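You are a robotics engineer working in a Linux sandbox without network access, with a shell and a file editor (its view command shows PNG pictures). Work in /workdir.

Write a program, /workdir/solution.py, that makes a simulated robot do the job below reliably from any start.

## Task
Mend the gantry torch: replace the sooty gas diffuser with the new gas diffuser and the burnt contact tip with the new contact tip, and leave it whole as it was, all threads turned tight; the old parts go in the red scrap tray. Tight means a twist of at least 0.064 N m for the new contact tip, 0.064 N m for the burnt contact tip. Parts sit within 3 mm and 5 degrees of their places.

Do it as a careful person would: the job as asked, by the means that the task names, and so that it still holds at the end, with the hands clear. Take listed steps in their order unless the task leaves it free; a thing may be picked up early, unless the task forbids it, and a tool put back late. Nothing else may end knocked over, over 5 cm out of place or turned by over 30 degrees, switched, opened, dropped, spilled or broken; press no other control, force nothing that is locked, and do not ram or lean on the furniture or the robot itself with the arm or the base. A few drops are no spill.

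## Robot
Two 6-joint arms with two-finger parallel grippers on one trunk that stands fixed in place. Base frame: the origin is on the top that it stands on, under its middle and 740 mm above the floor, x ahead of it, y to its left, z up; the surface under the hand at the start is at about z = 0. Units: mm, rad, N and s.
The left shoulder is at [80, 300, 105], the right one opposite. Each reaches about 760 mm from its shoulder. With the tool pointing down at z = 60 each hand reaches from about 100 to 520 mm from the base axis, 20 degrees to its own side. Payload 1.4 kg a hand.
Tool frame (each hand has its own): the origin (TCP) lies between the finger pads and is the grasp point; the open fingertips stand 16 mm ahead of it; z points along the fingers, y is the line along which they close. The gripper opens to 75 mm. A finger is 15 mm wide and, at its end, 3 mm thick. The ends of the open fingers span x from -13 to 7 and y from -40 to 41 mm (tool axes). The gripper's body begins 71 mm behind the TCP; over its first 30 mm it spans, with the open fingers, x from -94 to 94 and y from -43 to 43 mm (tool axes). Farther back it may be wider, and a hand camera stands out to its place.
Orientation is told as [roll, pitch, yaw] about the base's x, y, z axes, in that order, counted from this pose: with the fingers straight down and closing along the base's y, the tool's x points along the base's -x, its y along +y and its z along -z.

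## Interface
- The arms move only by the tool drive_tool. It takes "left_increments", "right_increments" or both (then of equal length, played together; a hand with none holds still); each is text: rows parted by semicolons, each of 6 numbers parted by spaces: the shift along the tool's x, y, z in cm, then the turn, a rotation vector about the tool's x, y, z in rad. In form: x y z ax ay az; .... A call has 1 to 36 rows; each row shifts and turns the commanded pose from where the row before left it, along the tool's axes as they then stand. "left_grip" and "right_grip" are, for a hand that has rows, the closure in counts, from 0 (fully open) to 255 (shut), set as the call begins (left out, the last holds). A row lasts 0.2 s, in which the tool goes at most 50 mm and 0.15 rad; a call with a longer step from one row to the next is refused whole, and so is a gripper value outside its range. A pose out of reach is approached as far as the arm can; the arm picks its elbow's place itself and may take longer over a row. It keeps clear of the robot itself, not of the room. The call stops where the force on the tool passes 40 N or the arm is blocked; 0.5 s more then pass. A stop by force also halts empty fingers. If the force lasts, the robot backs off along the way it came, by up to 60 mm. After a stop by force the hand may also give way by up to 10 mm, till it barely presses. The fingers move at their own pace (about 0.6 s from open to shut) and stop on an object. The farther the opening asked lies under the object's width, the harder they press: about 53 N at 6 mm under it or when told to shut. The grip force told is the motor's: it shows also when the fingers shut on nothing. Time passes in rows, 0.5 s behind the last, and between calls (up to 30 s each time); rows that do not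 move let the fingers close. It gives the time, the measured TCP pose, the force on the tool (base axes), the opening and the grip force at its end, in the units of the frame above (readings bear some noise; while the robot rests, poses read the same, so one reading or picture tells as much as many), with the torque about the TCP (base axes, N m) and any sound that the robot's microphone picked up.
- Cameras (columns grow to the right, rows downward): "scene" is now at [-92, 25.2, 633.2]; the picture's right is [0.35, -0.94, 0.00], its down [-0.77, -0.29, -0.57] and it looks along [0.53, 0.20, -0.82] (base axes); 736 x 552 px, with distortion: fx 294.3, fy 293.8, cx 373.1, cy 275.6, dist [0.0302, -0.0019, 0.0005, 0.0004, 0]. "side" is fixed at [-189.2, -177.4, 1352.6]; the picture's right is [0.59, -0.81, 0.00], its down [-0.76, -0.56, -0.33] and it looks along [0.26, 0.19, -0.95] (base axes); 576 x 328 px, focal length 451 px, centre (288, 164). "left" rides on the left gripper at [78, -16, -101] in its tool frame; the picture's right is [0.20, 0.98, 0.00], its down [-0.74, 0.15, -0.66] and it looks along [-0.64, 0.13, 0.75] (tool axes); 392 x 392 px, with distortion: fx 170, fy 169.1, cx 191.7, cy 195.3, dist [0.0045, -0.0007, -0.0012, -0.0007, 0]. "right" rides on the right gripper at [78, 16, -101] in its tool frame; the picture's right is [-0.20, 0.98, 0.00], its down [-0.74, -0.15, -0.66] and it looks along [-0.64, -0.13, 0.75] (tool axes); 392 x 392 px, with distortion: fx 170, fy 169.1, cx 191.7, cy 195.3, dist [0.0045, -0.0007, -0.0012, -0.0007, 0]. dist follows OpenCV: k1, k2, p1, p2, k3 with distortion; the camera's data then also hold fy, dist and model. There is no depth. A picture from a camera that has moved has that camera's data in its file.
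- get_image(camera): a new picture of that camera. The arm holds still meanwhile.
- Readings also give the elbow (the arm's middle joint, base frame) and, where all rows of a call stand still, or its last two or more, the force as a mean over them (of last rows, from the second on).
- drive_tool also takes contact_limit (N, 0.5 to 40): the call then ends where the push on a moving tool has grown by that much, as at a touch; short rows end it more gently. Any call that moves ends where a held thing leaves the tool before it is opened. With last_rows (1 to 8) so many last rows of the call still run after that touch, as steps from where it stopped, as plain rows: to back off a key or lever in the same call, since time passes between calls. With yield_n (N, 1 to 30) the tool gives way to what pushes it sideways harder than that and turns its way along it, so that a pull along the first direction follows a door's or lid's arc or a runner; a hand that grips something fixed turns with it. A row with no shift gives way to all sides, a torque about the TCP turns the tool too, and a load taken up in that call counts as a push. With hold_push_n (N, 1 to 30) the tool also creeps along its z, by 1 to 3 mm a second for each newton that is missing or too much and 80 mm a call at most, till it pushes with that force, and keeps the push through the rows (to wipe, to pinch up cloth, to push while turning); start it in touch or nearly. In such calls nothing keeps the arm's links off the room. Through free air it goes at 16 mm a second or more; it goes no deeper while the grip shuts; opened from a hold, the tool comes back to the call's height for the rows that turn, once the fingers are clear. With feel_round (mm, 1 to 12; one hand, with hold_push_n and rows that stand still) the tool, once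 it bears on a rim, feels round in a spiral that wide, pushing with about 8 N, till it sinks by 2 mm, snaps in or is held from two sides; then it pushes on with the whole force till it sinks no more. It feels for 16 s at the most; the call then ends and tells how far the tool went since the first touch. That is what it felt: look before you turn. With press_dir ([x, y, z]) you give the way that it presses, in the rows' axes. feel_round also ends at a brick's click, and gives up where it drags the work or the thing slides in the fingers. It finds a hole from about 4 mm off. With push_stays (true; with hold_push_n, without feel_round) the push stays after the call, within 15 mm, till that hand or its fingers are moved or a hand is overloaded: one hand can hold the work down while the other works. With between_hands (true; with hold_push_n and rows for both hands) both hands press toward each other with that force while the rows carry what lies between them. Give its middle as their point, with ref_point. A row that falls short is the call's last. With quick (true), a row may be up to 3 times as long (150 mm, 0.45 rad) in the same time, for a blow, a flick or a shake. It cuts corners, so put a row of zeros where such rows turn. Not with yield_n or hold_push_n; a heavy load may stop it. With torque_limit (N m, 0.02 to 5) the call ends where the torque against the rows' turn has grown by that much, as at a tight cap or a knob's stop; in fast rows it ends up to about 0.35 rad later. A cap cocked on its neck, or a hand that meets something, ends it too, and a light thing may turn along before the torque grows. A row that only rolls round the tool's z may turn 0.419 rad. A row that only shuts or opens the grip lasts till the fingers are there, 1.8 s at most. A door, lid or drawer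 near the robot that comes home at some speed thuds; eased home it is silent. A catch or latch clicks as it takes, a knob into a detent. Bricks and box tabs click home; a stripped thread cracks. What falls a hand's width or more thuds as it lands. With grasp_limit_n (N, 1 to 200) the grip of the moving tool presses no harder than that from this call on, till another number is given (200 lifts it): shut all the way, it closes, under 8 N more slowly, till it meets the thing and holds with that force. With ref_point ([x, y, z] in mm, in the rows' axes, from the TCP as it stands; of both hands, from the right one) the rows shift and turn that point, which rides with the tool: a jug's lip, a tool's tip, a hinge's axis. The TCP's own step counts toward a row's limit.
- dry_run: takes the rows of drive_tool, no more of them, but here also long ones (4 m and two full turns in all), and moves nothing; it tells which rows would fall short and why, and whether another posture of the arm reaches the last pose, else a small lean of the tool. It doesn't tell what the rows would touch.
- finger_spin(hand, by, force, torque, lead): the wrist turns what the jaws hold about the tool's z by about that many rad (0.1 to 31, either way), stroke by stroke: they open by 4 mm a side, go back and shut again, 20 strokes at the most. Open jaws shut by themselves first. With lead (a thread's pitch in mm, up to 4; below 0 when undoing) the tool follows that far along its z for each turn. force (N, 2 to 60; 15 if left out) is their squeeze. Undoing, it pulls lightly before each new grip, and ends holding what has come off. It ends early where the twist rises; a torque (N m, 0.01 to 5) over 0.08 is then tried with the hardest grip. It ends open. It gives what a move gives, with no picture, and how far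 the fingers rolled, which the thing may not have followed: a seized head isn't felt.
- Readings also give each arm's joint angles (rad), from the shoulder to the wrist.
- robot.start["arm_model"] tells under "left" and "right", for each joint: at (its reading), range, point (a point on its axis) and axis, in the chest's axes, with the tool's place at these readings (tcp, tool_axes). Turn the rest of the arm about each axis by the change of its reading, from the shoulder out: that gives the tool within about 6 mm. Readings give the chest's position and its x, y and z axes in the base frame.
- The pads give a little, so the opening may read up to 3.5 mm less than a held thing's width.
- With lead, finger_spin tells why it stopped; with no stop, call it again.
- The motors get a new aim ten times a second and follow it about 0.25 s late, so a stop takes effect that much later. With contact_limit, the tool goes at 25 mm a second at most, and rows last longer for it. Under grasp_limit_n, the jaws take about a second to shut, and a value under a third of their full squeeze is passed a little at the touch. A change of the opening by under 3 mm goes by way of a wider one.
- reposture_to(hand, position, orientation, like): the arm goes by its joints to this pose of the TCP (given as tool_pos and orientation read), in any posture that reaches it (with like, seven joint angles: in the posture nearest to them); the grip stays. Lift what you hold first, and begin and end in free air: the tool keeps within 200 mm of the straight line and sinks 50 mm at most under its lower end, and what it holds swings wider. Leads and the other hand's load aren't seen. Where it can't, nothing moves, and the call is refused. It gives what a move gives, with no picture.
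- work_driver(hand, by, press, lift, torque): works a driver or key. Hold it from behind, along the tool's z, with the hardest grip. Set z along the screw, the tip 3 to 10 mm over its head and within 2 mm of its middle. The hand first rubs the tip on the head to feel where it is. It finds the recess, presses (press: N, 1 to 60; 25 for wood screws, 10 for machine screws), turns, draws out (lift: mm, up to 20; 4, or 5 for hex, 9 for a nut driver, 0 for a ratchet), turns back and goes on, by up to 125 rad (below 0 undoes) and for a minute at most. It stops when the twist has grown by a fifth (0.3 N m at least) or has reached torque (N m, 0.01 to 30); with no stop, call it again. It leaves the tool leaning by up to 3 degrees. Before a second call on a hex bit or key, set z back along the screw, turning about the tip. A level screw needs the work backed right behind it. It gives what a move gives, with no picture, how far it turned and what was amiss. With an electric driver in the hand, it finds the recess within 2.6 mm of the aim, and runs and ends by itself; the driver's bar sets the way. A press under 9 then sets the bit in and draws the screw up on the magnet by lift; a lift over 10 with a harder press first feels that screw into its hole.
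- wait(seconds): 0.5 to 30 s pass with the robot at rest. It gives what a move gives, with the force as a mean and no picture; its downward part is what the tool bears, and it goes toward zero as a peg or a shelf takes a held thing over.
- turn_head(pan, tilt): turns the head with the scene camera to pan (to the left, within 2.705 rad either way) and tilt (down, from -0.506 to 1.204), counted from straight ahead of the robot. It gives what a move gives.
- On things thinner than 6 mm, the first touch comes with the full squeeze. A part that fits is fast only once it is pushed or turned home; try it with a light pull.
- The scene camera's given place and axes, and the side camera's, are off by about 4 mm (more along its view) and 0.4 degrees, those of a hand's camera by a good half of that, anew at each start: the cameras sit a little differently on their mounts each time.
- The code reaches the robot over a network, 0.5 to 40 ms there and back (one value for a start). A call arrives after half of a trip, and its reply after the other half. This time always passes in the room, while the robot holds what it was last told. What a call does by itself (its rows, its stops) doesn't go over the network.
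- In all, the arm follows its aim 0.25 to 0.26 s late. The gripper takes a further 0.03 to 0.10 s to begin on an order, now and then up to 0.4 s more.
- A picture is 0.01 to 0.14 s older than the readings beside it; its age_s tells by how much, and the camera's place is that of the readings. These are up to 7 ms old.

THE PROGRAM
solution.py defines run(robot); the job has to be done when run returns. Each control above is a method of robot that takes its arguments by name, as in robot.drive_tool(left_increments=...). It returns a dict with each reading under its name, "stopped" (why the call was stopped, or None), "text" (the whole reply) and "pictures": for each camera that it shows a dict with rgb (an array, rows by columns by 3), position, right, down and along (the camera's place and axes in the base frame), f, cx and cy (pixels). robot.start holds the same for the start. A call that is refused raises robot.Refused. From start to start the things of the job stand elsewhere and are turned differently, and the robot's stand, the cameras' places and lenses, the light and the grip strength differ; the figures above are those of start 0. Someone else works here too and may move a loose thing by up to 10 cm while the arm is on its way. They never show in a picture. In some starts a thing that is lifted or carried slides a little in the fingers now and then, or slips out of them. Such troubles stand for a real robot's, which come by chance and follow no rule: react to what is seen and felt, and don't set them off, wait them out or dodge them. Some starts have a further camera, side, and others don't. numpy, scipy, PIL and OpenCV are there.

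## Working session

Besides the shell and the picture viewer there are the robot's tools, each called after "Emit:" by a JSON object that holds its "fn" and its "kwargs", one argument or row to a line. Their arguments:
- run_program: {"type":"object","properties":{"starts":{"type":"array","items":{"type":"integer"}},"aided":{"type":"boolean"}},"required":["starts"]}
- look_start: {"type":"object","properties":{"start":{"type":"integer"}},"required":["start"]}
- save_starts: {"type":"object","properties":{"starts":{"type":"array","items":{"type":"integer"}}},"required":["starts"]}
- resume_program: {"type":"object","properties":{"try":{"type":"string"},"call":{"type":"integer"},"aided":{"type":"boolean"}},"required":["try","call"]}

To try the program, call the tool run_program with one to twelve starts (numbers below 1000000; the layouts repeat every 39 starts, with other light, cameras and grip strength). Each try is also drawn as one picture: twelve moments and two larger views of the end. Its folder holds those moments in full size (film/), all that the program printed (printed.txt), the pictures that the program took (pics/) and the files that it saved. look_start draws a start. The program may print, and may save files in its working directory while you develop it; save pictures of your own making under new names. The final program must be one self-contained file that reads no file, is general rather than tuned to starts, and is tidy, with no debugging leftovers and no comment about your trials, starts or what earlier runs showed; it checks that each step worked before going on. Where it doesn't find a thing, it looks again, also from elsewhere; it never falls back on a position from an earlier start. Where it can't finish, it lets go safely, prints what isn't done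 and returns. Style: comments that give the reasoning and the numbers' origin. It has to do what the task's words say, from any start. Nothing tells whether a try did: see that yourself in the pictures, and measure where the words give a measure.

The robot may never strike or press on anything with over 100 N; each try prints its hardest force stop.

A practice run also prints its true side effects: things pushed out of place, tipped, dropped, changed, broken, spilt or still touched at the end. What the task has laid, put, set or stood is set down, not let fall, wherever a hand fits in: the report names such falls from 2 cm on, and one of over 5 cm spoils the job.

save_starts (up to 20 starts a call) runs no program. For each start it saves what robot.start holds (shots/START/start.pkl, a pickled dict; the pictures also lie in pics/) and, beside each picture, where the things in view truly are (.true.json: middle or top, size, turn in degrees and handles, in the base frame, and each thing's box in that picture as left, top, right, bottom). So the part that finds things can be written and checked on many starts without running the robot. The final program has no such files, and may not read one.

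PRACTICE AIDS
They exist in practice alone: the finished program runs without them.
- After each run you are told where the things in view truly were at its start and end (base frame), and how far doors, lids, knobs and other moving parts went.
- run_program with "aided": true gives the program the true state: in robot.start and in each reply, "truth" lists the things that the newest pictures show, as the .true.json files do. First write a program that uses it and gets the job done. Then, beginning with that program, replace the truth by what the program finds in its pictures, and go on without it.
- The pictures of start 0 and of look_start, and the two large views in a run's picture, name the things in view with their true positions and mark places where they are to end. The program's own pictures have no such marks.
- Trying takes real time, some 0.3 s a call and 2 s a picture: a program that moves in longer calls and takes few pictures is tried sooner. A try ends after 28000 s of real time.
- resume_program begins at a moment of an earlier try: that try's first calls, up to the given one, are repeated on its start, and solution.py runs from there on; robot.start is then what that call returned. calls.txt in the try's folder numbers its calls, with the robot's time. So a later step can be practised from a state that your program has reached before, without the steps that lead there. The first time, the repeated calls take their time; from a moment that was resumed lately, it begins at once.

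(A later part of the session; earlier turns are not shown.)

```bash
cd /workdir/dev; cat k_find.py
```

```text
from k_room import *

# ---------------------------------------------------------------------------
# Finding things: by their colour against the bench's wood, then by their outline
# ---------------------------------------------------------------------------

CROSS = cv2.getStructuringElement(cv2.MORPH_CROSS, (3, 3))


def ramp(values, nought, one):
    return np.clip((values - nought) / (one - nought), 0, 1)


def tones(view):
    """Each pixel's redness, coolness and lightness, as logarithms relative to the wood.
    That takes out the light's and the camera's colour cast. The wood's grain stays within
    0.05, 0.1 and 0.3 of zero."""
    red, green, blue = np.moveaxis(view.rgb, -1, 0)
    wood = np.median(view.rgb[(red > 1.35 * blue) & (red < 1.55 * green) & (red > 60)], 0)
    red, green, blue = np.moveaxis(np.log((view.rgb + 4) / (wood + 4)), -1, 0)
    return red - green, blue - red, (red + green + blue) / 3


# Each ramp is centred on a pixel that is half wood. Copper has a redness of 0.3 to 0.55,
# the tray of 0.9 and more; white and grey have a coolness near 0.45, the plate of 1.4.
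def copper(redness, coolness, lightness):
    return ramp(redness, 0.06, 0.2) * ramp(redness, 0.85, 0.7)


def scarlet(redness, coolness, lightness):
    return ramp(redness, 0.2, 0.6)


def grey(redness, coolness, lightness):
    return ramp(coolness, 0.1, 0.26) * ramp(coolness, 1.0, 0.8)


def soot(redness, coolness, lightness):
    return ramp(lightness, -0.45, -0.85) * ramp(redness, 0.4, 0.25) * ramp(coolness, 1.0, 0.8)


def painted(view, pieces, corner, shape, fine=1):
    """How much of each pixel in a window the hulls of some point sets (world frame) cover."""
    canvas = np.zeros((shape[0] * fine, shape[1] * fine), np.uint8)
    for points in pieces:
        points = points[(points - view.eye) @ view.frame[:3, 2] > 15]
        if len(points) > 2:
            pixels = ((view.project(points) - corner + 0.5) * fine - 0.5) * 16
            cv2.fillConvexPoly(canvas, cv2.convexHull(pixels.round().astype(np.int32)), 255, shift=4)
    return cv2.resize(canvas, shape[::-1], interpolation=cv2.INTER_AREA) / 255


def centroid(weights):
    moments = cv2.moments(weights.astype(np.float32))
    return np.array([moments["m10"], moments["m01"]]) / (moments["m00"] + 1e-9)


class Thing:
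    """Something that lies loose on the bench. Its frame has the origin at its foot."""

    def __init__(self, name, tone, pieces, postures):
        self.name, self.tone, self.pieces, self.postures = name, tone, pieces, postures
        self.middle = UP * np.vstack(pieces)[:, 2].max() / 2
        self.frame, self.votes, self.mounted = None, 0, False
        self.refuted = []  # places where it seemed to be, but a close look showed nothing

    @property
    def centre(self):
        return carry(self.frame, self.middle)

    def laid(self, posture, view, pixel):
        """The thing in a posture with its middle at a pixel, on the plate or else on the bench."""
        for level in PLATE_TOP, 0:
            middle = carry(posture, self.middle)
            frame = pose(view.on_level(pixel, middle[2] + level) - middle) @ posture
            if (abs(carry(inverse(PLATE.frame) @ frame, self.middle)[:2]) < PLATE.half).all():
                break
        return frame

    def overlap(self, view, posture, blob, shown, corner, rounds):
        """Slides the thing's outline onto a blob; gives its frame and their overlap (0 to 1)."""
        pixel = corner + centroid(blob)
        for _ in range(rounds):
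            frame = self.laid(posture, view, pixel)
            whole = painted(view, [carry(frame, piece) for piece in self.pieces], corner, blob.shape, 3)
            cover = whole * shown
            if cover.sum() <= 0.4 * whole.sum():
                return frame, 0.0
            pixel = pixel + centroid(blob) - centroid(cover)
        overlap = np.minimum(cover, blob).sum() / np.maximum(cover, blob).sum()
        return self.laid(posture, view, pixel), overlap * (0.8 + 0.2 * cover.sum() / whole.sum())

    def find(self, view, shown, possible):
        """Looks for the thing among the `shown` pixels, at places for which possible(place) holds.

        In one view a standing part can look like a lying one; so the overlaps of all
        postures add up over the views in which the thing has stayed in its place."""
        shades = tones(view)
        likeness = cv2.morphologyEx(self.tone(*shades).astype(np.float32), cv2.MORPH_OPEN, CROSS) * shown
        count, labels, stats, middles = cv2.connectedComponentsWithStats((likeness > 0.5).astype(np.uint8))
        best = 0.62, None, None  # a round blob overlaps a tip's outline by about a half
        for label in 1 + np.flatnonzero(stats[1:, cv2.CC_STAT_AREA] > 20):
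            frame = self.laid(self.postures[0], view, middles[label])
            place = carry(frame, self.middle)
            if view.ray(middles[label])[2] > -0.2 or not possible(place):
                continue
            x, y, width, height, area = stats[label]
            border = max(width, height) // 2 + 4
            corner = np.maximum([x - border, y - border], 0)
            window = np.s_[corner[1]:y + height + border, corner[0]:x + width + border]
            blob = likeness[window] * cv2.dilate((labels[window] == label).astype(np.uint8), np.ones((3, 3)))
            size = painted(view, [carry(frame, piece) for piece in self.pieces], corner, blob.shape).sum()
            if not 0.25 * size < area < 3.5 * size:
                continue
            votes = np.array([self.overlap(view, p, blob, shown[window], corner, 2)[1] for p in self.postures])
            stayed = self.frame is not None and norm((place - self.centre)[:2]) < 30
            votes = votes + 0.5 * stayed * self.votes
            frame, overlap = self.overlap(view, self.postures[votes.argmax()], blob, shown[window], corner, 5)
            overlap += 0.08 * stayed - 0.3 * any(norm((place - wrong)[:2]) < 20 for wrong in self.refuted)
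            best = max(best, (overlap, frame, votes), key=lambda entry: entry[0])
        if best[1] is not None:
            self.fit, self.frame, self.votes = best
        return best[1] is not None


class Box(Thing):
    def __init__(self, name, tone, half, height):
        self.half, self.height = np.array(half, float), height
        super().__init__(name, tone, [Solid(pose(), 0, height, half).outline()],
                         [spun(pose(), np.zeros(3), a) for a in np.radians(np.arange(0, 180, 4))])

    def overlap(self, view, posture, blob, shown, corner, rounds):
        """Labels and holes leave gaps in a box's blob; its hull has none."""
        hull = cv2.convexHull(np.argwhere(blob > 0.5)[:, ::-1].astype(np.int32))
        filled = cv2.fillConvexPoly(blob.copy(), hull, 1.0) * shown
        return super().overlap(view, posture, filled, shown, corner, rounds)

    def solids(self):
        return [Solid(self.frame, 0, self.height, self.half, 1.0)]


class Tray(Box):
    FLOOR = 4.0

    def solids(self):
        """Four walls of 3 mm."""
        return [Solid(self.frame @ pose(np.r_[(self.half - 1.5) * way, 0]), 0, self.height,
                      self.half * (1 - abs(way)), 2.5)
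                for way in np.array([(1, 0), (-1, 0), (0, 1), (0, -1)])]

    def holds(self, place):
        return (abs(carry(inverse(self.frame), place)[:2]) < self.half).all()


class Part(Thing):
    """A round part of the torch: its (height, radius) profile, the height of its foot when
    it is home, the height on it and the width where the fingers hold it, and how far above
    home it rests before it is screwed or pressed on."""

    def __init__(self, name, tone, profile, seat, grip, width, play):
        self.profile, self.seat, self.grip, self.width, self.play = profile, seat, grip, width, play
        self.length, self.radius = np.max(profile, 0)
        rings = [circle(z * UP, r)[0] for z, r in profile]
        lying = pose((0, 0, width / 2), turn(LEFTWARD * np.pi / 2))
        super().__init__(name, tone, [np.vstack(pair) for pair in zip(rings, rings[1:]) if np.ptp(np.vstack(pair)[:, 2])],
                         [pose()] + [spun(lying, np.zeros(3), a) for a in np.radians(np.arange(0, 360, 10))])

    @property
    def home(self):
        return pose(self.seat * UP)

    @property
    def standing(self):
        return self.frame[2, 2] > 0.7

    def solids(self):
        return [Solid(self.frame, 0, self.length, radius=self.radius)]

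    def edges(self, view, frame, reach, solid):
        """Its outline's edges in a view, where they have the part's colour on their inner side."""
        points, found, normals = turned_edges(view, frame, reach, self.profile, solid)
        return points, found, normals

    def spheres(self, frame):
        """Spheres within the part, a little slimmer since it may begin in touch with something."""
        radius = self.width / 2 - 1
        heights = np.linspace(radius + 1, self.length - radius, int(self.length / radius))
        return np.c_[carry(frame, heights[:, None] * UP), np.full(len(heights), radius)]


class WhiteRing(Part):
    """The new diffuser. Its outline is much the same standing or lying and its wall takes on
    the wood's tint, but standing it shows a white rim round a dark bore of 14 mm."""

    def overlap(self, view, posture, blob, shown, corner, rounds):
        frame, overlap = super().overlap(view, posture, blob, shown, corner, rounds)
        if posture[2, 2] < 0.5:
            lit = view.colour(view.project([carry(frame, self.middle) + 8 * UP])).mean() > view.rgb[::4, ::4].mean()
            return frame, 0.8 * overlap * lit
        shifts = np.mgrid[-7:7.1:0.5, -7:7.1:0.5, :1].reshape(3, -1, 1).transpose(1, 2, 0)
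        bore, rim, beyond = [
            np.log(view.colour(view.project(circle(self.length * UP, r, 16)[0] + shifts, frame)).mean(-1) + 4)
            for r in (5.2, 8.5, 11.8)]
        best = np.argmax((2 * rim - bore - beyond).mean(1))
        contrast = np.percentile(rim[best] - np.maximum(bore[best], beyond[best]), 30)
        return frame @ pose(shifts[best, 0]), 0.95 * ramp(contrast, -0.1, 0.25) * (overlap > 0.4)


TIP = [(0, 3), (7, 3), (7, 6), (28, 6), (28, 5.2), (45, 3)]  # thread, hexagon, cone
DIFFUSER = [(0, 10), (20, 10)]
NOZZLE = [(0, 13.75), (57, 13.75), (76, 10.5)]


def find_torch(view):
    """The torch's frame in the frame of a view from the head, or None.

    The plate is the blue patch of its size; the fit of its edges, washers and nozzle tells
    which end is which."""
    blue = cv2.morphologyEx(is_blue(view.rgb).astype(np.uint8), cv2.MORPH_CLOSE, np.ones((5, 5)))
    count, labels, stats, _ = cv2.connectedComponentsWithStats(blue)
    doubt = np.diag(np.array([15, 15, 4, 0.007, 0.007, 0.06]) ** 2)  # the camera's errors, as told
    best = 70, None
    for label in 1 + np.flatnonzero(stats[1:, cv2.CC_STAT_AREA] > 500):
        pixels = np.argwhere(labels == label)[:, ::-1]
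        middle, sides, degrees = cv2.minAreaRect(view.on_level(pixels, PLATE_TOP)[:, :2].astype(np.float32))
        if abs(max(sides) - 215) > 30 or abs(min(sides) - 100) > 30:
            continue
        for angle in np.radians(degrees + 90 * (sides[0] > sides[1]) + np.array([0, 180])):
            torch = pose((*middle, 0), turn(UP * angle)) @ pose(-65 * LEFTWARD)

            def edges(frame, reach):
                return joined([plate_edges(view, frame, reach, lambda p: in_torch(p, 141)),
                               turned_edges(view, frame, reach, [(z + 65, r) for z, r in NOZZLE],
                                            lambda p: p[..., 2] < 0)])

            step, _, agreeing = match(view, edges, torch, doubt, (5, 4, 3, 2.5))
            best = max(best, (agreeing, torch @ nudge(step)), key=lambda entry: entry[0])
    return best[1]


LEAFLET_WIDTH, LEAFLET_HEIGHT, LEAFLET_LEAN, LEAFLET_LIP = 420, 282, 0.35, 4.5


def find_leaflet(view, possible):
    """The standing leaflet as a solid, from the straight line where its paper meets the wood."""
    redness, coolness, lightness = tones(view)
    paper = (coolness > 0.2) & (lightness > 0.1)
    wood = (abs(redness) < 0.1) & (abs(coolness) < 0.15)
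    rows, columns = np.nonzero(paper[:-4] & ~paper[1:-3] & wood[4:])
    points = view.on_level(np.c_[columns, rows + 0.5], 0)
    points = points[[possible(point) for point in points]]
    best = 60, None, None  # its lower edge is some 150 pixels long, the rack's 40
    for angle in np.radians(np.arange(-60, 60, 0.5)):
        depths = points @ turn(UP * angle)[:, 0]
        on_line = abs(depths - depths[:, None]) < 3
        row = on_line[on_line.sum(1).argmax()]
        best = max(best, (row.sum(), angle, points[row]), key=lambda entry: entry[0])
    if best[1] is None:
        return []
    rotation = turn(UP * best[1])
    depths, across, _ = (best[2] @ rotation).T
    across = across[abs(across - np.median(across)) < 0.65 * LEAFLET_WIDTH]
    frame = pose(rotation @ [depths.mean() - LEAFLET_LIP, (across.min() + across.max()) / 2, 0],
                 rotation @ turn(LEFTWARD * LEAFLET_LEAN))
    half_width = LEAFLET_WIDTH - min(np.ptp(across), LEAFLET_WIDTH) / 2  # allows for a hidden end
    return [Solid(frame @ pose(80 * AHEAD), -10, LEAFLET_HEIGHT + 6, (80, half_width), 6)]
```

```bash
cd /workdir/dev; cat k_cell.py
```

```text
from k_find import *
from collections import namedtuple

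# ---------------------------------------------------------------------------
# The work cell: what stands where, looking, and getting about
# ---------------------------------------------------------------------------

HEADINGS = np.radians(np.arange(-180, 180, 15))


class Cell:
    def __init__(self, robot):
        self.robot = robot
        self.arms = [Arm(robot, name) for name in ("right", "left")]
        # Sizes from the hand cameras' pictures and the jaws' opening. The tips are held on the
        # hexagon, the nozzle on its straight part, the diffuser clear of the seat below it.
        self.nozzle = Part("nozzle", copper, NOZZLE, 65, 52, 27.5, 10)
        self.old_tip = Part("burnt contact tip", soot, TIP, 94, 20, 11, 4)
        self.new_tip = Part("new contact tip", copper, TIP, 94, 20, 11, 4)
        self.old_diffuser = Part("sooty gas diffuser", soot, DIFFUSER, 79, 13, 20, 0)
        self.new_diffuser = WhiteRing("new gas diffuser", grey, DIFFUSER, 79, 13, 20, 0)
        self.tray = Tray("scrap tray", scarlet, (50, 65), 32)
        self.rack = Box("tip rack", grey, (15, 45), 16)
        for part in self.nozzle, self.old_tip, self.old_diffuser:
            part.mounted, part.frame = True, part.home
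        self.things = [self.tray, self.rack, self.new_tip, self.new_diffuser,
                       self.nozzle, self.old_tip, self.old_diffuser]
        self.base = self.head = self.overview = None
        self.fixtures, self.leaflet = [], []

    # -- what is where

    def placed(self, *without):
        return [thing for thing in self.things if thing.frame is not None and thing not in without]

    def solids(self, arm, *without):
        """Everything that stands on the bench, as far as it is known, and the arm at rest."""
        return (self.fixtures + self.leaflet + [solid for thing in self.placed(*without) for solid in thing.solids()]
                + [solid for other in self.arms if other is not arm for solid in arm_solids(other)])

    def room(self, arm, *without):
        """The bench ends some 240 mm outside a shoulder at the least, and a wall may follow;
        the hand goes farther out only for a thing that lies there."""
        across = [carry(inverse(self.base), thing.centre)[1] for thing in self.placed()]
        sides = [Solid(self.base @ pose((0, side * (max(530, 170 + max(side * y for y in across)) + 100), 0)),
                       0, 900, (900, 100)) for side in (1, -1)]
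        return Room(arm, [BENCH, PLATE] + sides + self.solids(arm, *without))

    def on_bench(self, place):
        x, y, _ = carry(inverse(self.base), place)
        return -60 < x < 600 and abs(y) < 600

    def shown(self, view, arm, *without):
        """The pixels that are not taken up by what is already known, or by the hand itself."""
        pieces = [solid.outline() for solid in self.solids(arm, *without)]
        if self.tray in self.placed(*without) and all(thing.tone is not soot for thing in without):
            pieces.append(carry(self.tray.frame, self.tray.pieces[0]))
        if arm:
            hand = arm.hand
            balls = hand_spheres(arm.name, arm.opening)[:-3]
            corners = np.vstack([np.eye(3), -np.eye(3)])
            pieces += [carry(hand, ball[:3] + 1.3 * ball[3] * corners) for ball in balls]
            if arm.load and arm.load not in without:
                pieces += [carry(hand @ arm.held, piece) for piece in arm.load.pieces]
        return 1 - cv2.dilate(painted(view, pieces, np.zeros(2), view.rgb.shape[:2]), CROSS)

    def sees(self, view, thing, arm=None):
        """Looks for a loose thing in a view, and notes its place."""
        return thing.find(view, self.shown(view, arm, thing), self.on_bench)

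    def share_seen(self, view, part, frame):
        """How much of a part's outline, were it at `frame`, has the part's colour."""
        cover = painted(view, [carry(frame, piece) for piece in part.pieces], np.zeros(2), view.rgb.shape[:2])
        cover = cv2.erode(cover, CROSS)
        return (part.tone(*tones(view)) * cover).sum() / (cover.sum() + 1e-9)

    # -- the head camera

    def head_picture(self):
        picture = self.robot.get_image(camera="scene")["pictures"]["scene"]
        return View(picture, given_pose(picture))

    def set_up(self):
        """Clears the head camera's view and ties the world frame to the torch."""
        for arm in self.arms:
            # A hand may begin close by the leaflet, so it first draws straight back and up.
            arm.take(arm.reply)
            arm.move(arm.shoulder @ hand_at((220, 0, 85), 0, 0.3))
            arm.get_in_step()
            arm.follow(np.linspace(arm.link, PARKED[arm.name], 6)[1:])
        for pan in 0, 0.4, -0.4:
            self.robot.turn_head(pan=pan, tilt=1.0)
            view = self.head_picture()
            torch = find_torch(view)
            if torch is not None:
                break
        else:
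            raise Trouble("the torch is not to be seen")
        self.head = inverse(torch)
        self.base = inverse(pose(torch[:3, 3] * FLAT, turn(UP * turn_of(torch[:3, :3])[2])))
        self.fixtures = TORCH + robot_solids(self.base)
        for arm in self.arms:
            arm.shoulder = self.base @ arm.shoulder_in_base
        view.frame = self.head @ view.frame
        self.survey(view)

    def survey(self, view=None):
        """Finds the leaflet and all loose things afresh. What is not seen is taken to have stayed."""
        if view is None:
            self.park()
            view = self.head_picture()
            view.frame = self.head @ view.frame
        self.overview = view
        self.leaflet = find_leaflet(view, self.on_bench) or self.leaflet
        loose = [thing for thing in self.things if not thing.mounted
                 and all(thing is not arm.load for arm in self.arms)]
        return [thing for thing in loose if self.sees(view, thing)]

    def free_spots(self, arm, part):
        """Bare places on the bench, best first: apart from other things, handy to arm and torch."""
        spots = carry(self.base, np.mgrid[50:430:25, -400:401:25, :1].reshape(3, -1).T)
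        redness, coolness, _ = tones(self.overview)
        pixels = self.overview.project(spots[:, None] + np.vstack([circle((0, 0, 0), r)[0] for r in (10, 22, 34)]))
        bare = map_coordinates(1.0 * ((abs(redness) < 0.12) & (abs(coolness) < 0.2)), pixels.T[::-1], order=0).min(0)
        room = Room(arm, [PLATE] + self.solids(arm, part))
        others = [thing.centre for thing in self.placed(part) if isinstance(thing, Part) and not thing.mounted]
        scored = []
        for spot in spots[bare > 0]:
            gap = room.gaps(np.array([[*spot + 10 * UP, 0]])).min()
            apart = min([norm(spot - centre) for centre in others] + [150])
            if gap > 40:
                scored.append((0.35 * norm(spot) + 0.4 * abs(norm((spot - arm.shoulder[:3, 3]) * FLAT) - 330)
                               - 1.5 * min(gap, 70) - apart, spot))
        return [spot for _, spot in sorted(scored, key=lambda entry: entry[0])]

    # -- getting about

    def spheres(self, arm):
        spheres = hand_spheres(arm.name, arm.opening)
        return np.vstack([spheres, arm.load.spheres(arm.held)]) if arm.load else spheres

    def travel(self, arm, hand, *then, margin=0.0):
        """Takes the hand to a pose if there is a way, also on to the poses `then`."""
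        path = self.room(arm).route(arm.angles_for(hand), self.spheres(arm), margin)
        if path is None or not arm.allows([*path[1::2], *(arm.angles_for(stop) for stop in (hand, *then))]):
            return False
        arm.follow(path)
        return True

    def park(self):
        for arm in self.arms:
            if abs(arm.link - PARKED[arm.name]).max() > 0.06:
                path = self.room(arm).route(PARKED[arm.name], self.spheres(arm))
                if path is None:
                    raise Trouble(f"the {arm.name} arm has no way back")
                arm.follow(path)

    def vantage(self, arm, target, height, used=(), margin=0.0):
        """Takes the hand to where its camera has the target well clear of the fingers, from a
        heading far from the `used` ones. False if it can't."""
        room, spheres, options = self.room(arm), self.spheres(arm), []
        for lean, back in (0.35, 0.8 * height - 54), (0.45, 0.9 * height - 54), (0.3, 0.6 * height - 54):
            for heading in HEADINGS:
                hand = hand_at(target + height * UP - back * turn(UP * heading)[:, 0], heading, lean)
                novelty = min([abs(wrapped(heading - other)) for other in used] + [1.0])
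                options.append((room.cost(hand, spheres, margin) + 4 * abs(lean - 0.35) - 12 * novelty, hand))
        options = sorted((o for o in options if np.isfinite(o[0])), key=lambda option: option[0])
        return any(self.travel(arm, hand, margin=margin) for _, hand in options[:12])

    # -- the hand cameras

    def look(self, arm):
        """A picture from the hand. Whatever it shows of the plate corrects the arm's errors."""
        view = arm.picture()
        self.sight_torch(arm, view)
        return view

    def sight_torch(self, arm, view):
        slopes = arm.camera_slopes()
        doubt = slopes @ arm.doubt @ slopes.T
        start = np.zeros(6) if arm.calibrated else rough_torch(view, doubt)
        if start is None:
            return False
        top = max([101] + [part.seat + part.length for part in self.things if part.mounted])
        into_hand = inverse(arm.hand)

        def edges(torch, reach):
            return plate_edges(view, torch, reach, lambda points: in_torch(points, top)
                               | in_hand(carry(into_hand @ torch, points), arm.opening))

        near = np.trace(doubt[:3, :3]) < 2.5**2
        step, covariance, agreeing = match(view, edges, np.eye(4), doubt,
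                                           (4, 3, 2.5) if near else (8, 6, 4, 3, 2.5), start)
        # A whole view of the plate gives some 150 edges; a first fit must have most of them.
        if agreeing < (40 if arm.calibrated else 90):
            return False
        view.frame = inverse(nudge(step)) @ view.frame
        arm.learn(view.frame, covariance)
        arm.calibrated = True
        return True

    def calibrate(self, arm):
        """The readings are off by degrees and centimetres. Views of the plate from three
        headings measure that; until the first is fitted, the hand keeps 45 mm from everything."""
        self.park()
        used, views, fingers = [], 0, False
        for _ in range(7):
            height, margin = ((150 + 25 * (views == 1), 10) if arm.calibrated else (215, 45))
            if not self.vantage(arm, 55 * LEFTWARD, height, used, margin):
                break
            used.append(heading_of(arm.hand))
            view = arm.picture()
            fingers = fingers or arm.find_fingers(view)
            views += self.sight_torch(arm, view)
            if fingers and views >= 3:
                return
        raise Trouble(f"the {arm.name} hand's camera gets no good view of the plate")

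    def search(self, thing, maybe_mounted=False):
        """Finds a loose thing: with the head camera, else with the hands' cameras, first
        round the torch, which hides what stands behind it, then all over the bench."""
        if thing in self.survey():
            return
        grid = carry(self.base, [(x, y, 0) for y in (-150, 150, -380, 380) for x in (330, 130)])
        for target, count in [(np.zeros(3), 2), *((place, 1) for place in grid)]:
            for arm in sorted(self.arms, key=lambda arm: norm(arm.shoulder[:3, 3] - target))[:count]:
                used = []
                while len(used) < count and not arm.load and self.vantage(arm, target, 175, used, 5):
                    used.append(heading_of(arm.hand))
                    view = self.look(arm)
                    if maybe_mounted and count > 1 and self.share_seen(view, thing, raised(thing.home, 3)) > 0.6:
                        thing.mounted, thing.frame = True, raised(thing.home, thing.play)
                    if thing.mounted or self.sees(view, thing, arm):
                        return self.park()
                self.park()
        raise Trouble(f"the {thing.name} is not to be found")
```

```bash
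cd /workdir/dev; cat k_job.py
```

```text
from k_cell import *

# ---------------------------------------------------------------------------
# Handling the parts
# ---------------------------------------------------------------------------

# Where a part's axis crosses the pads (tool frame). A lying tip is too thin for the deep grip.
DEEP_GRIP, SHALLOW_GRIP = np.array([-1.0, 0, 8]), np.array([1.0, 0, 12.5])
# The fingers' angle to the part's axis, best first. A lean of 0.28 keeps the wrist off its
# limit. A lying part is held slantwise, so that the hand is still above it once it is upright.
UPRIGHT_LEANS = (0.28, 0.42, 0.15, 0.56, 0.7, 0.85, 1.0)
RAISING_LEANS = (-1.0, -1.15, -0.9, 1.05, 1.2)
LYING_LEANS = (-1.3, 1.85, -1.1, 2.0, 2.15, 1.35, 2.3)
GRIP_FORCE = 30  # N; the nozzle's O-rings take 12 N to pull

Way = namedtuple("Way", "cost spin hand hover")
Plan = namedtuple("Plan", "cost arm held opening way arc", defaults=[()])


class Replan(Trouble):
    """A closer look has shown a thing to lie otherwise; its new place is known."""


def about_axis(angle):
    return pose(rotation=turn(UP * angle))


def held_at(part, lean):
    """A part's pose in the tool frame."""
    point = DEEP_GRIP if part.standing or part.width > 15 else SHALLOW_GRIP
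    return inverse(hand_at(part.grip * UP, 0, lean) @ pose(-point))


class Handler(Cell):
    def ways(self, room, part, frame, held, opening, twist=0.0):
        """The ways to hold a part at `frame`, spun about its axis, each with a hover pose to
        come from; cheapest first. With `twist`, the hand must be free to turn that much more."""
        shut = hand_spheres(room.arm.name, part.width)
        both = np.vstack([shut, hand_spheres(room.arm.name, opening)])
        loaded = np.vstack([both, part.spheres(held)])
        on_torch = frame[2, 3] > 50
        ways = []
        for spin in HEADINGS:
            hand = frame @ about_axis(spin) @ inverse(held)
            if abs(hand[2, 1]) > 0.12:  # the jaws stay level
                continue
            cost = room.cost(hand, both if on_torch else loaded)
            if twist and np.isfinite(cost):
                cost += 0.3 * room.cost(about_axis(twist) @ hand, both)
            if not np.isfinite(cost):
                continue
            if on_torch:  # straight up, till the part and the open fingers are clear of the rest
                exits = [(0.0, UP * (85 if part is self.nozzle else 45))]
            else:  # straight up, or back along the fingers and up
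                exits = [(0.0, 75 * UP), (1.0, 75 * unit(0.6 * UP - hand[:3, 2]))]
            extra, away = min(((extra + np.mean([room.cost(pose(share * away) @ hand, both if on_torch else loaded)
                                                 for share in (0.25, 0.55, 1)]), away) for extra, away in exits),
                              key=lambda entry: entry[0])
            if np.isfinite(extra):
                ways.append(Way(cost + extra, spin, hand, pose(away) @ hand))
        return sorted(ways, key=lambda way: way.cost)

    def plans(self, part, leans, goals, twist=0.0):
        """The ways to take a part so that it can be brought to one of goals(arm), cheapest first."""
        plans, rooms = [], [self.room(arm, part) for arm in self.arms]
        for rank, lean in enumerate(leans):
            held = held_at(part, lean)
            for room in rooms:
                for opening, narrow in (part.width + 18, 0), (part.width + 9, 6):
                    picks = self.ways(room, part, part.frame, held, opening)
                    if picks:
                        break
                places = picks and next(filter(None, (self.ways(room, part, goal, held, part.width + 10, twist)
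                                                      for goal in goals(room.arm))), None)
                for pick in picks if places else ():
                    # The nozzle is to keep its turn, so it wants the same spin at both ends.
                    place = min(way.cost + 15 * (part is self.nozzle and way.spin != pick.spin) for way in places)
                    plans.append(Plan(pick.cost + place + narrow + 4 * rank, room.arm, held, opening, pick))
            if rank and len(plans) > 3:
                break
        return sorted(plans, key=lambda plan: plan.cost)

    def approach(self, part, plans):
        """Brings an open hand to the hover pose of the first plan that the robot allows."""
        for plan in plans[:15]:
            if any(arm is not plan.arm and abs(arm.link - PARKED[arm.name]).max() > 0.06 for arm in self.arms):
                self.park()
            if abs(plan.arm.opening - plan.opening) > 2:
                plan.arm.jaws(plan.opening)
            if self.travel(plan.arm, plan.way.hover, plan.way.hand, *plan.arc):
                return plan
        raise Trouble(f"no hand gets at the {part.name}")

    def shut_on(self, arm, part, force=GRIP_FORCE):
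        arm.jaws(0, force)
        self.check_grip(arm, part)

    def check_grip(self, arm, part):
        """The pads give by up to 3.5 mm; across its corners a tip is 1.7 mm wider."""
        if not -3.5 < arm.opening - part.width < 2.5:
            raise Trouble(f"the {part.name} is not in the fingers")

    def lift(self, arm, part, hover, stride=12.0):
        """Takes a gripped part away; from here on it counts as the arm's load."""
        held = inverse(arm.hand) @ part.frame
        # The pads have centred it and set it parallel to themselves.
        axis = unit(held[:3, 2] * [1, 0, 1])
        arm.held = pose(carry(held, part.grip * UP) * [1, 0, 1] - part.grip * axis,
                        np.c_[np.cross(LEFTWARD, axis), LEFTWARD, axis])
        arm.load, part.frame, part.mounted = part, None, False
        self.taken_from = heading_of(arm.hand)
        arm.move(hover, stride=stride, free=False)
        self.check_grip(arm, part)

    def measure_load(self, arm, view):
        """Fits the held part's place between the pads to a picture."""
        part, hand = arm.load, arm.hand
        into_hand = inverse(hand)
        centre = pose(part.grip * UP)

        def edges(frame, reach):
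            points, found, normals = part.edges(view, frame @ inverse(centre), reach,
                                                lambda p: in_hand(carry(into_hand, p), arm.opening, 0.3))
            return points - part.grip * UP, found, normals

        doubt = np.diag(np.array([2.0, 0.4, 2.0, 0.01, 0.04, 1e-4]) ** 2)
        step, _, agreeing = match(view, edges, hand @ arm.held @ centre, doubt, (6, 4, 3, 2.5))
        self.fitted = step, agreeing
        if agreeing > 15:
            arm.held = arm.held @ centre @ nudge(step) @ inverse(centre)

    def pick_up(self, part, plans):
        """Takes a loose part. It is looked for again from the hover pose and from just above it,
        since only there the arm's errors cancel, and since someone may have moved it."""
        plan = self.approach(part, plans)
        arm, planned = plan.arm, part.frame
        away = plan.way.hover[:3, 3] - plan.way.hand[:3, 3]
        near = np.clip((part.length - part.grip + 16 if part.standing else 30) / away[2], 0.35, 0.8)
        for share in near, 0:
            if not self.sees(self.look(arm), part, arm):
                part.refuted.append(part.centre)
                part.frame = None
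                raise Trouble(f"the {part.name} is no longer there")
            change = part.frame @ inverse(planned)
            if norm(carry(change, carry(planned, part.middle)) - carry(planned, part.middle)) > 20 or \
                    norm(turn_of(change[:3, :3])) > 0.4:
                raise Replan(f"the {part.name} lies otherwise than it seemed")
            hand = change @ plan.way.hand
            arm.move(pose(share * away) @ hand, stride=10.0)
        arm.settle(hand, 0.8, carry(plan.held, part.grip * UP), height=1.0)
        self.shut_on(arm, part)
        self.lift(arm, part, pose(away) @ arm.hand)
        self.measure_load(arm, self.look(arm))
        return arm

    def take_off(self, part, plans):
        """Pulls the nozzle or a diffuser off the torch."""
        plan = self.approach(part, plans)
        arm, way = plan.arm, plan.way
        self.look(arm)
        self.grip_on_torch(arm, part, way.hand, plan.held)
        self.lift(arm, part, way.hover)
        if arm.hand[2, 3] < way.hover[2, 3] - 8:
            raise Trouble(f"the {part.name} does not come off")
        return arm

    def grip_on_torch(self, arm, part, hand, held, force=GRIP_FORCE):
        arm.move(hand, stride=10.0)
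        arm.settle(hand, 0.7, carry(held, part.grip * UP))
        try:
            self.shut_on(arm, part, force)
        except Trouble:
            part.mounted, part.frame = False, None
            raise

    def bring(self, arm, goals, twist=0.0, count=1):
        """Carries the load to hover over one of the goal frames; gives the frame and the way."""
        part, room = arm.load, self.room(arm)
        goals = iter(goals)
        while True:
            batch = [goal for _, goal in zip(range(count), goals)]
            if not batch:
                raise Trouble(f"the {part.name} can't be brought to its place")
            options = [(way.cost + 15 * (part is self.nozzle and abs(wrapped(way.spin - self.taken_from)) > 0.15), goal, way)
                       for goal in batch for way in self.ways(room, part, goal, arm.held, part.width + 10, twist)]
            for _, goal, way in sorted(options, key=lambda option: option[0])[:8]:
                if self.travel(arm, way.hover, way.hand):
                    self.check_grip(arm, part)
                    return goal, way

    def let_go(self, arm, part, away):
        """Lets the joints' push fall off, opens and withdraws."""
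        arm.follow([arm.link], free=False)
        arm.jaws(part.width + 13)
        arm.load = None
        arm.move(pose(away) @ arm.hand, stride=12.0)

    def set_down(self, arm, goal, way):
        """Lowers the load onto a level. The aim lies 3 mm deeper, for the arm's errors; the
        soft joints make a light touch of it."""
        part = arm.load
        hand = goal @ about_axis(way.spin) @ inverse(arm.held)
        arm.move(raised(hand, 12), stride=12.0)
        arm.move(raised(hand, -3), stride=4.0, free=False)
        self.check_grip(arm, part)
        part.frame, part.votes = pose((arm.hand @ arm.held)[:3, 3] * FLAT + goal[2, 3] * UP, goal[:3, :3]), 0
        self.let_go(arm, part, way.hover[:3, 3] - way.hand[:3, 3])

    def spots_for(self, arm, part, postures, count=6):
        for spot in self.free_spots(arm, part)[:3 * count:3]:
            for posture in postures:
                yield pose(spot - carry(posture, part.middle) * FLAT) @ posture

    def put_aside(self, arm):
        part = arm.load
        self.set_down(arm, *self.bring(arm, self.spots_for(arm, part, part.postures[:1] + part.postures[1::3])))

    def stages(self, arm, part, leans, goals, twist):
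        """Frames on open bench from which a part can go straight to its goal, best first."""
        now, scored = part.frame, []
        for frame in self.spots_for(arm, part, part.postures[:1] if part.standing else part.postures[1::3], 2):
            part.frame = frame
            scored += [(plan.cost, frame) for plan in self.plans(part, leans[:2], goals, twist)[:1]]
        part.frame = now
        return [frame for _, frame in sorted(scored, key=lambda entry: entry[0])]

    def fetch(self, part, goals, upright=True, twist=0.0):
        """Gets a loose part into a hand that can bring it to one of goals(arm). Where no grip
        suits both places, the part is first laid out on open bench."""
        for _ in range(5):
            self.park()
            level = UPRIGHT_LEANS if part.standing else LYING_LEANS
            leans = RAISING_LEANS if upright and not part.standing else level
            try:
                plans = self.plans(part, leans, goals, twist)
                if plans:
                    return self.pick_up(part, plans)
                stages = {arm: self.stages(arm, part, leans, goals, twist) for arm in self.arms}
                arm = self.pick_up(part, self.plans(part, level, stages.get))
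                self.set_down(arm, *self.bring(arm, stages[arm]))
            except Replan:
                self.rise()
        raise Trouble(f"no good grip on the {part.name} is found")

    def rise(self):
        """Takes any hand that is down among things straight up."""
        for arm in self.arms:
            if abs(arm.link - PARKED[arm.name]).max() > 0.06 or not arm.in_step:
                hand = arm.hand
                over_torch = norm(hand[:2, 3]) < 40
                top = (215 if arm.load is self.nozzle else 175) if over_torch else 95
                for height in np.arange(top - hand[2, 3], 5, -15):
                    link = arm.angles_for(raised(hand, height))
                    if link is not None and (link > LOWEST - 0.04).all() and (link < HIGHEST + 0.04).all():
                        arm.move(raised(hand, height), stride=12.0, free=False)
                        break
                if not arm.in_step:
                    arm.get_in_step()
```

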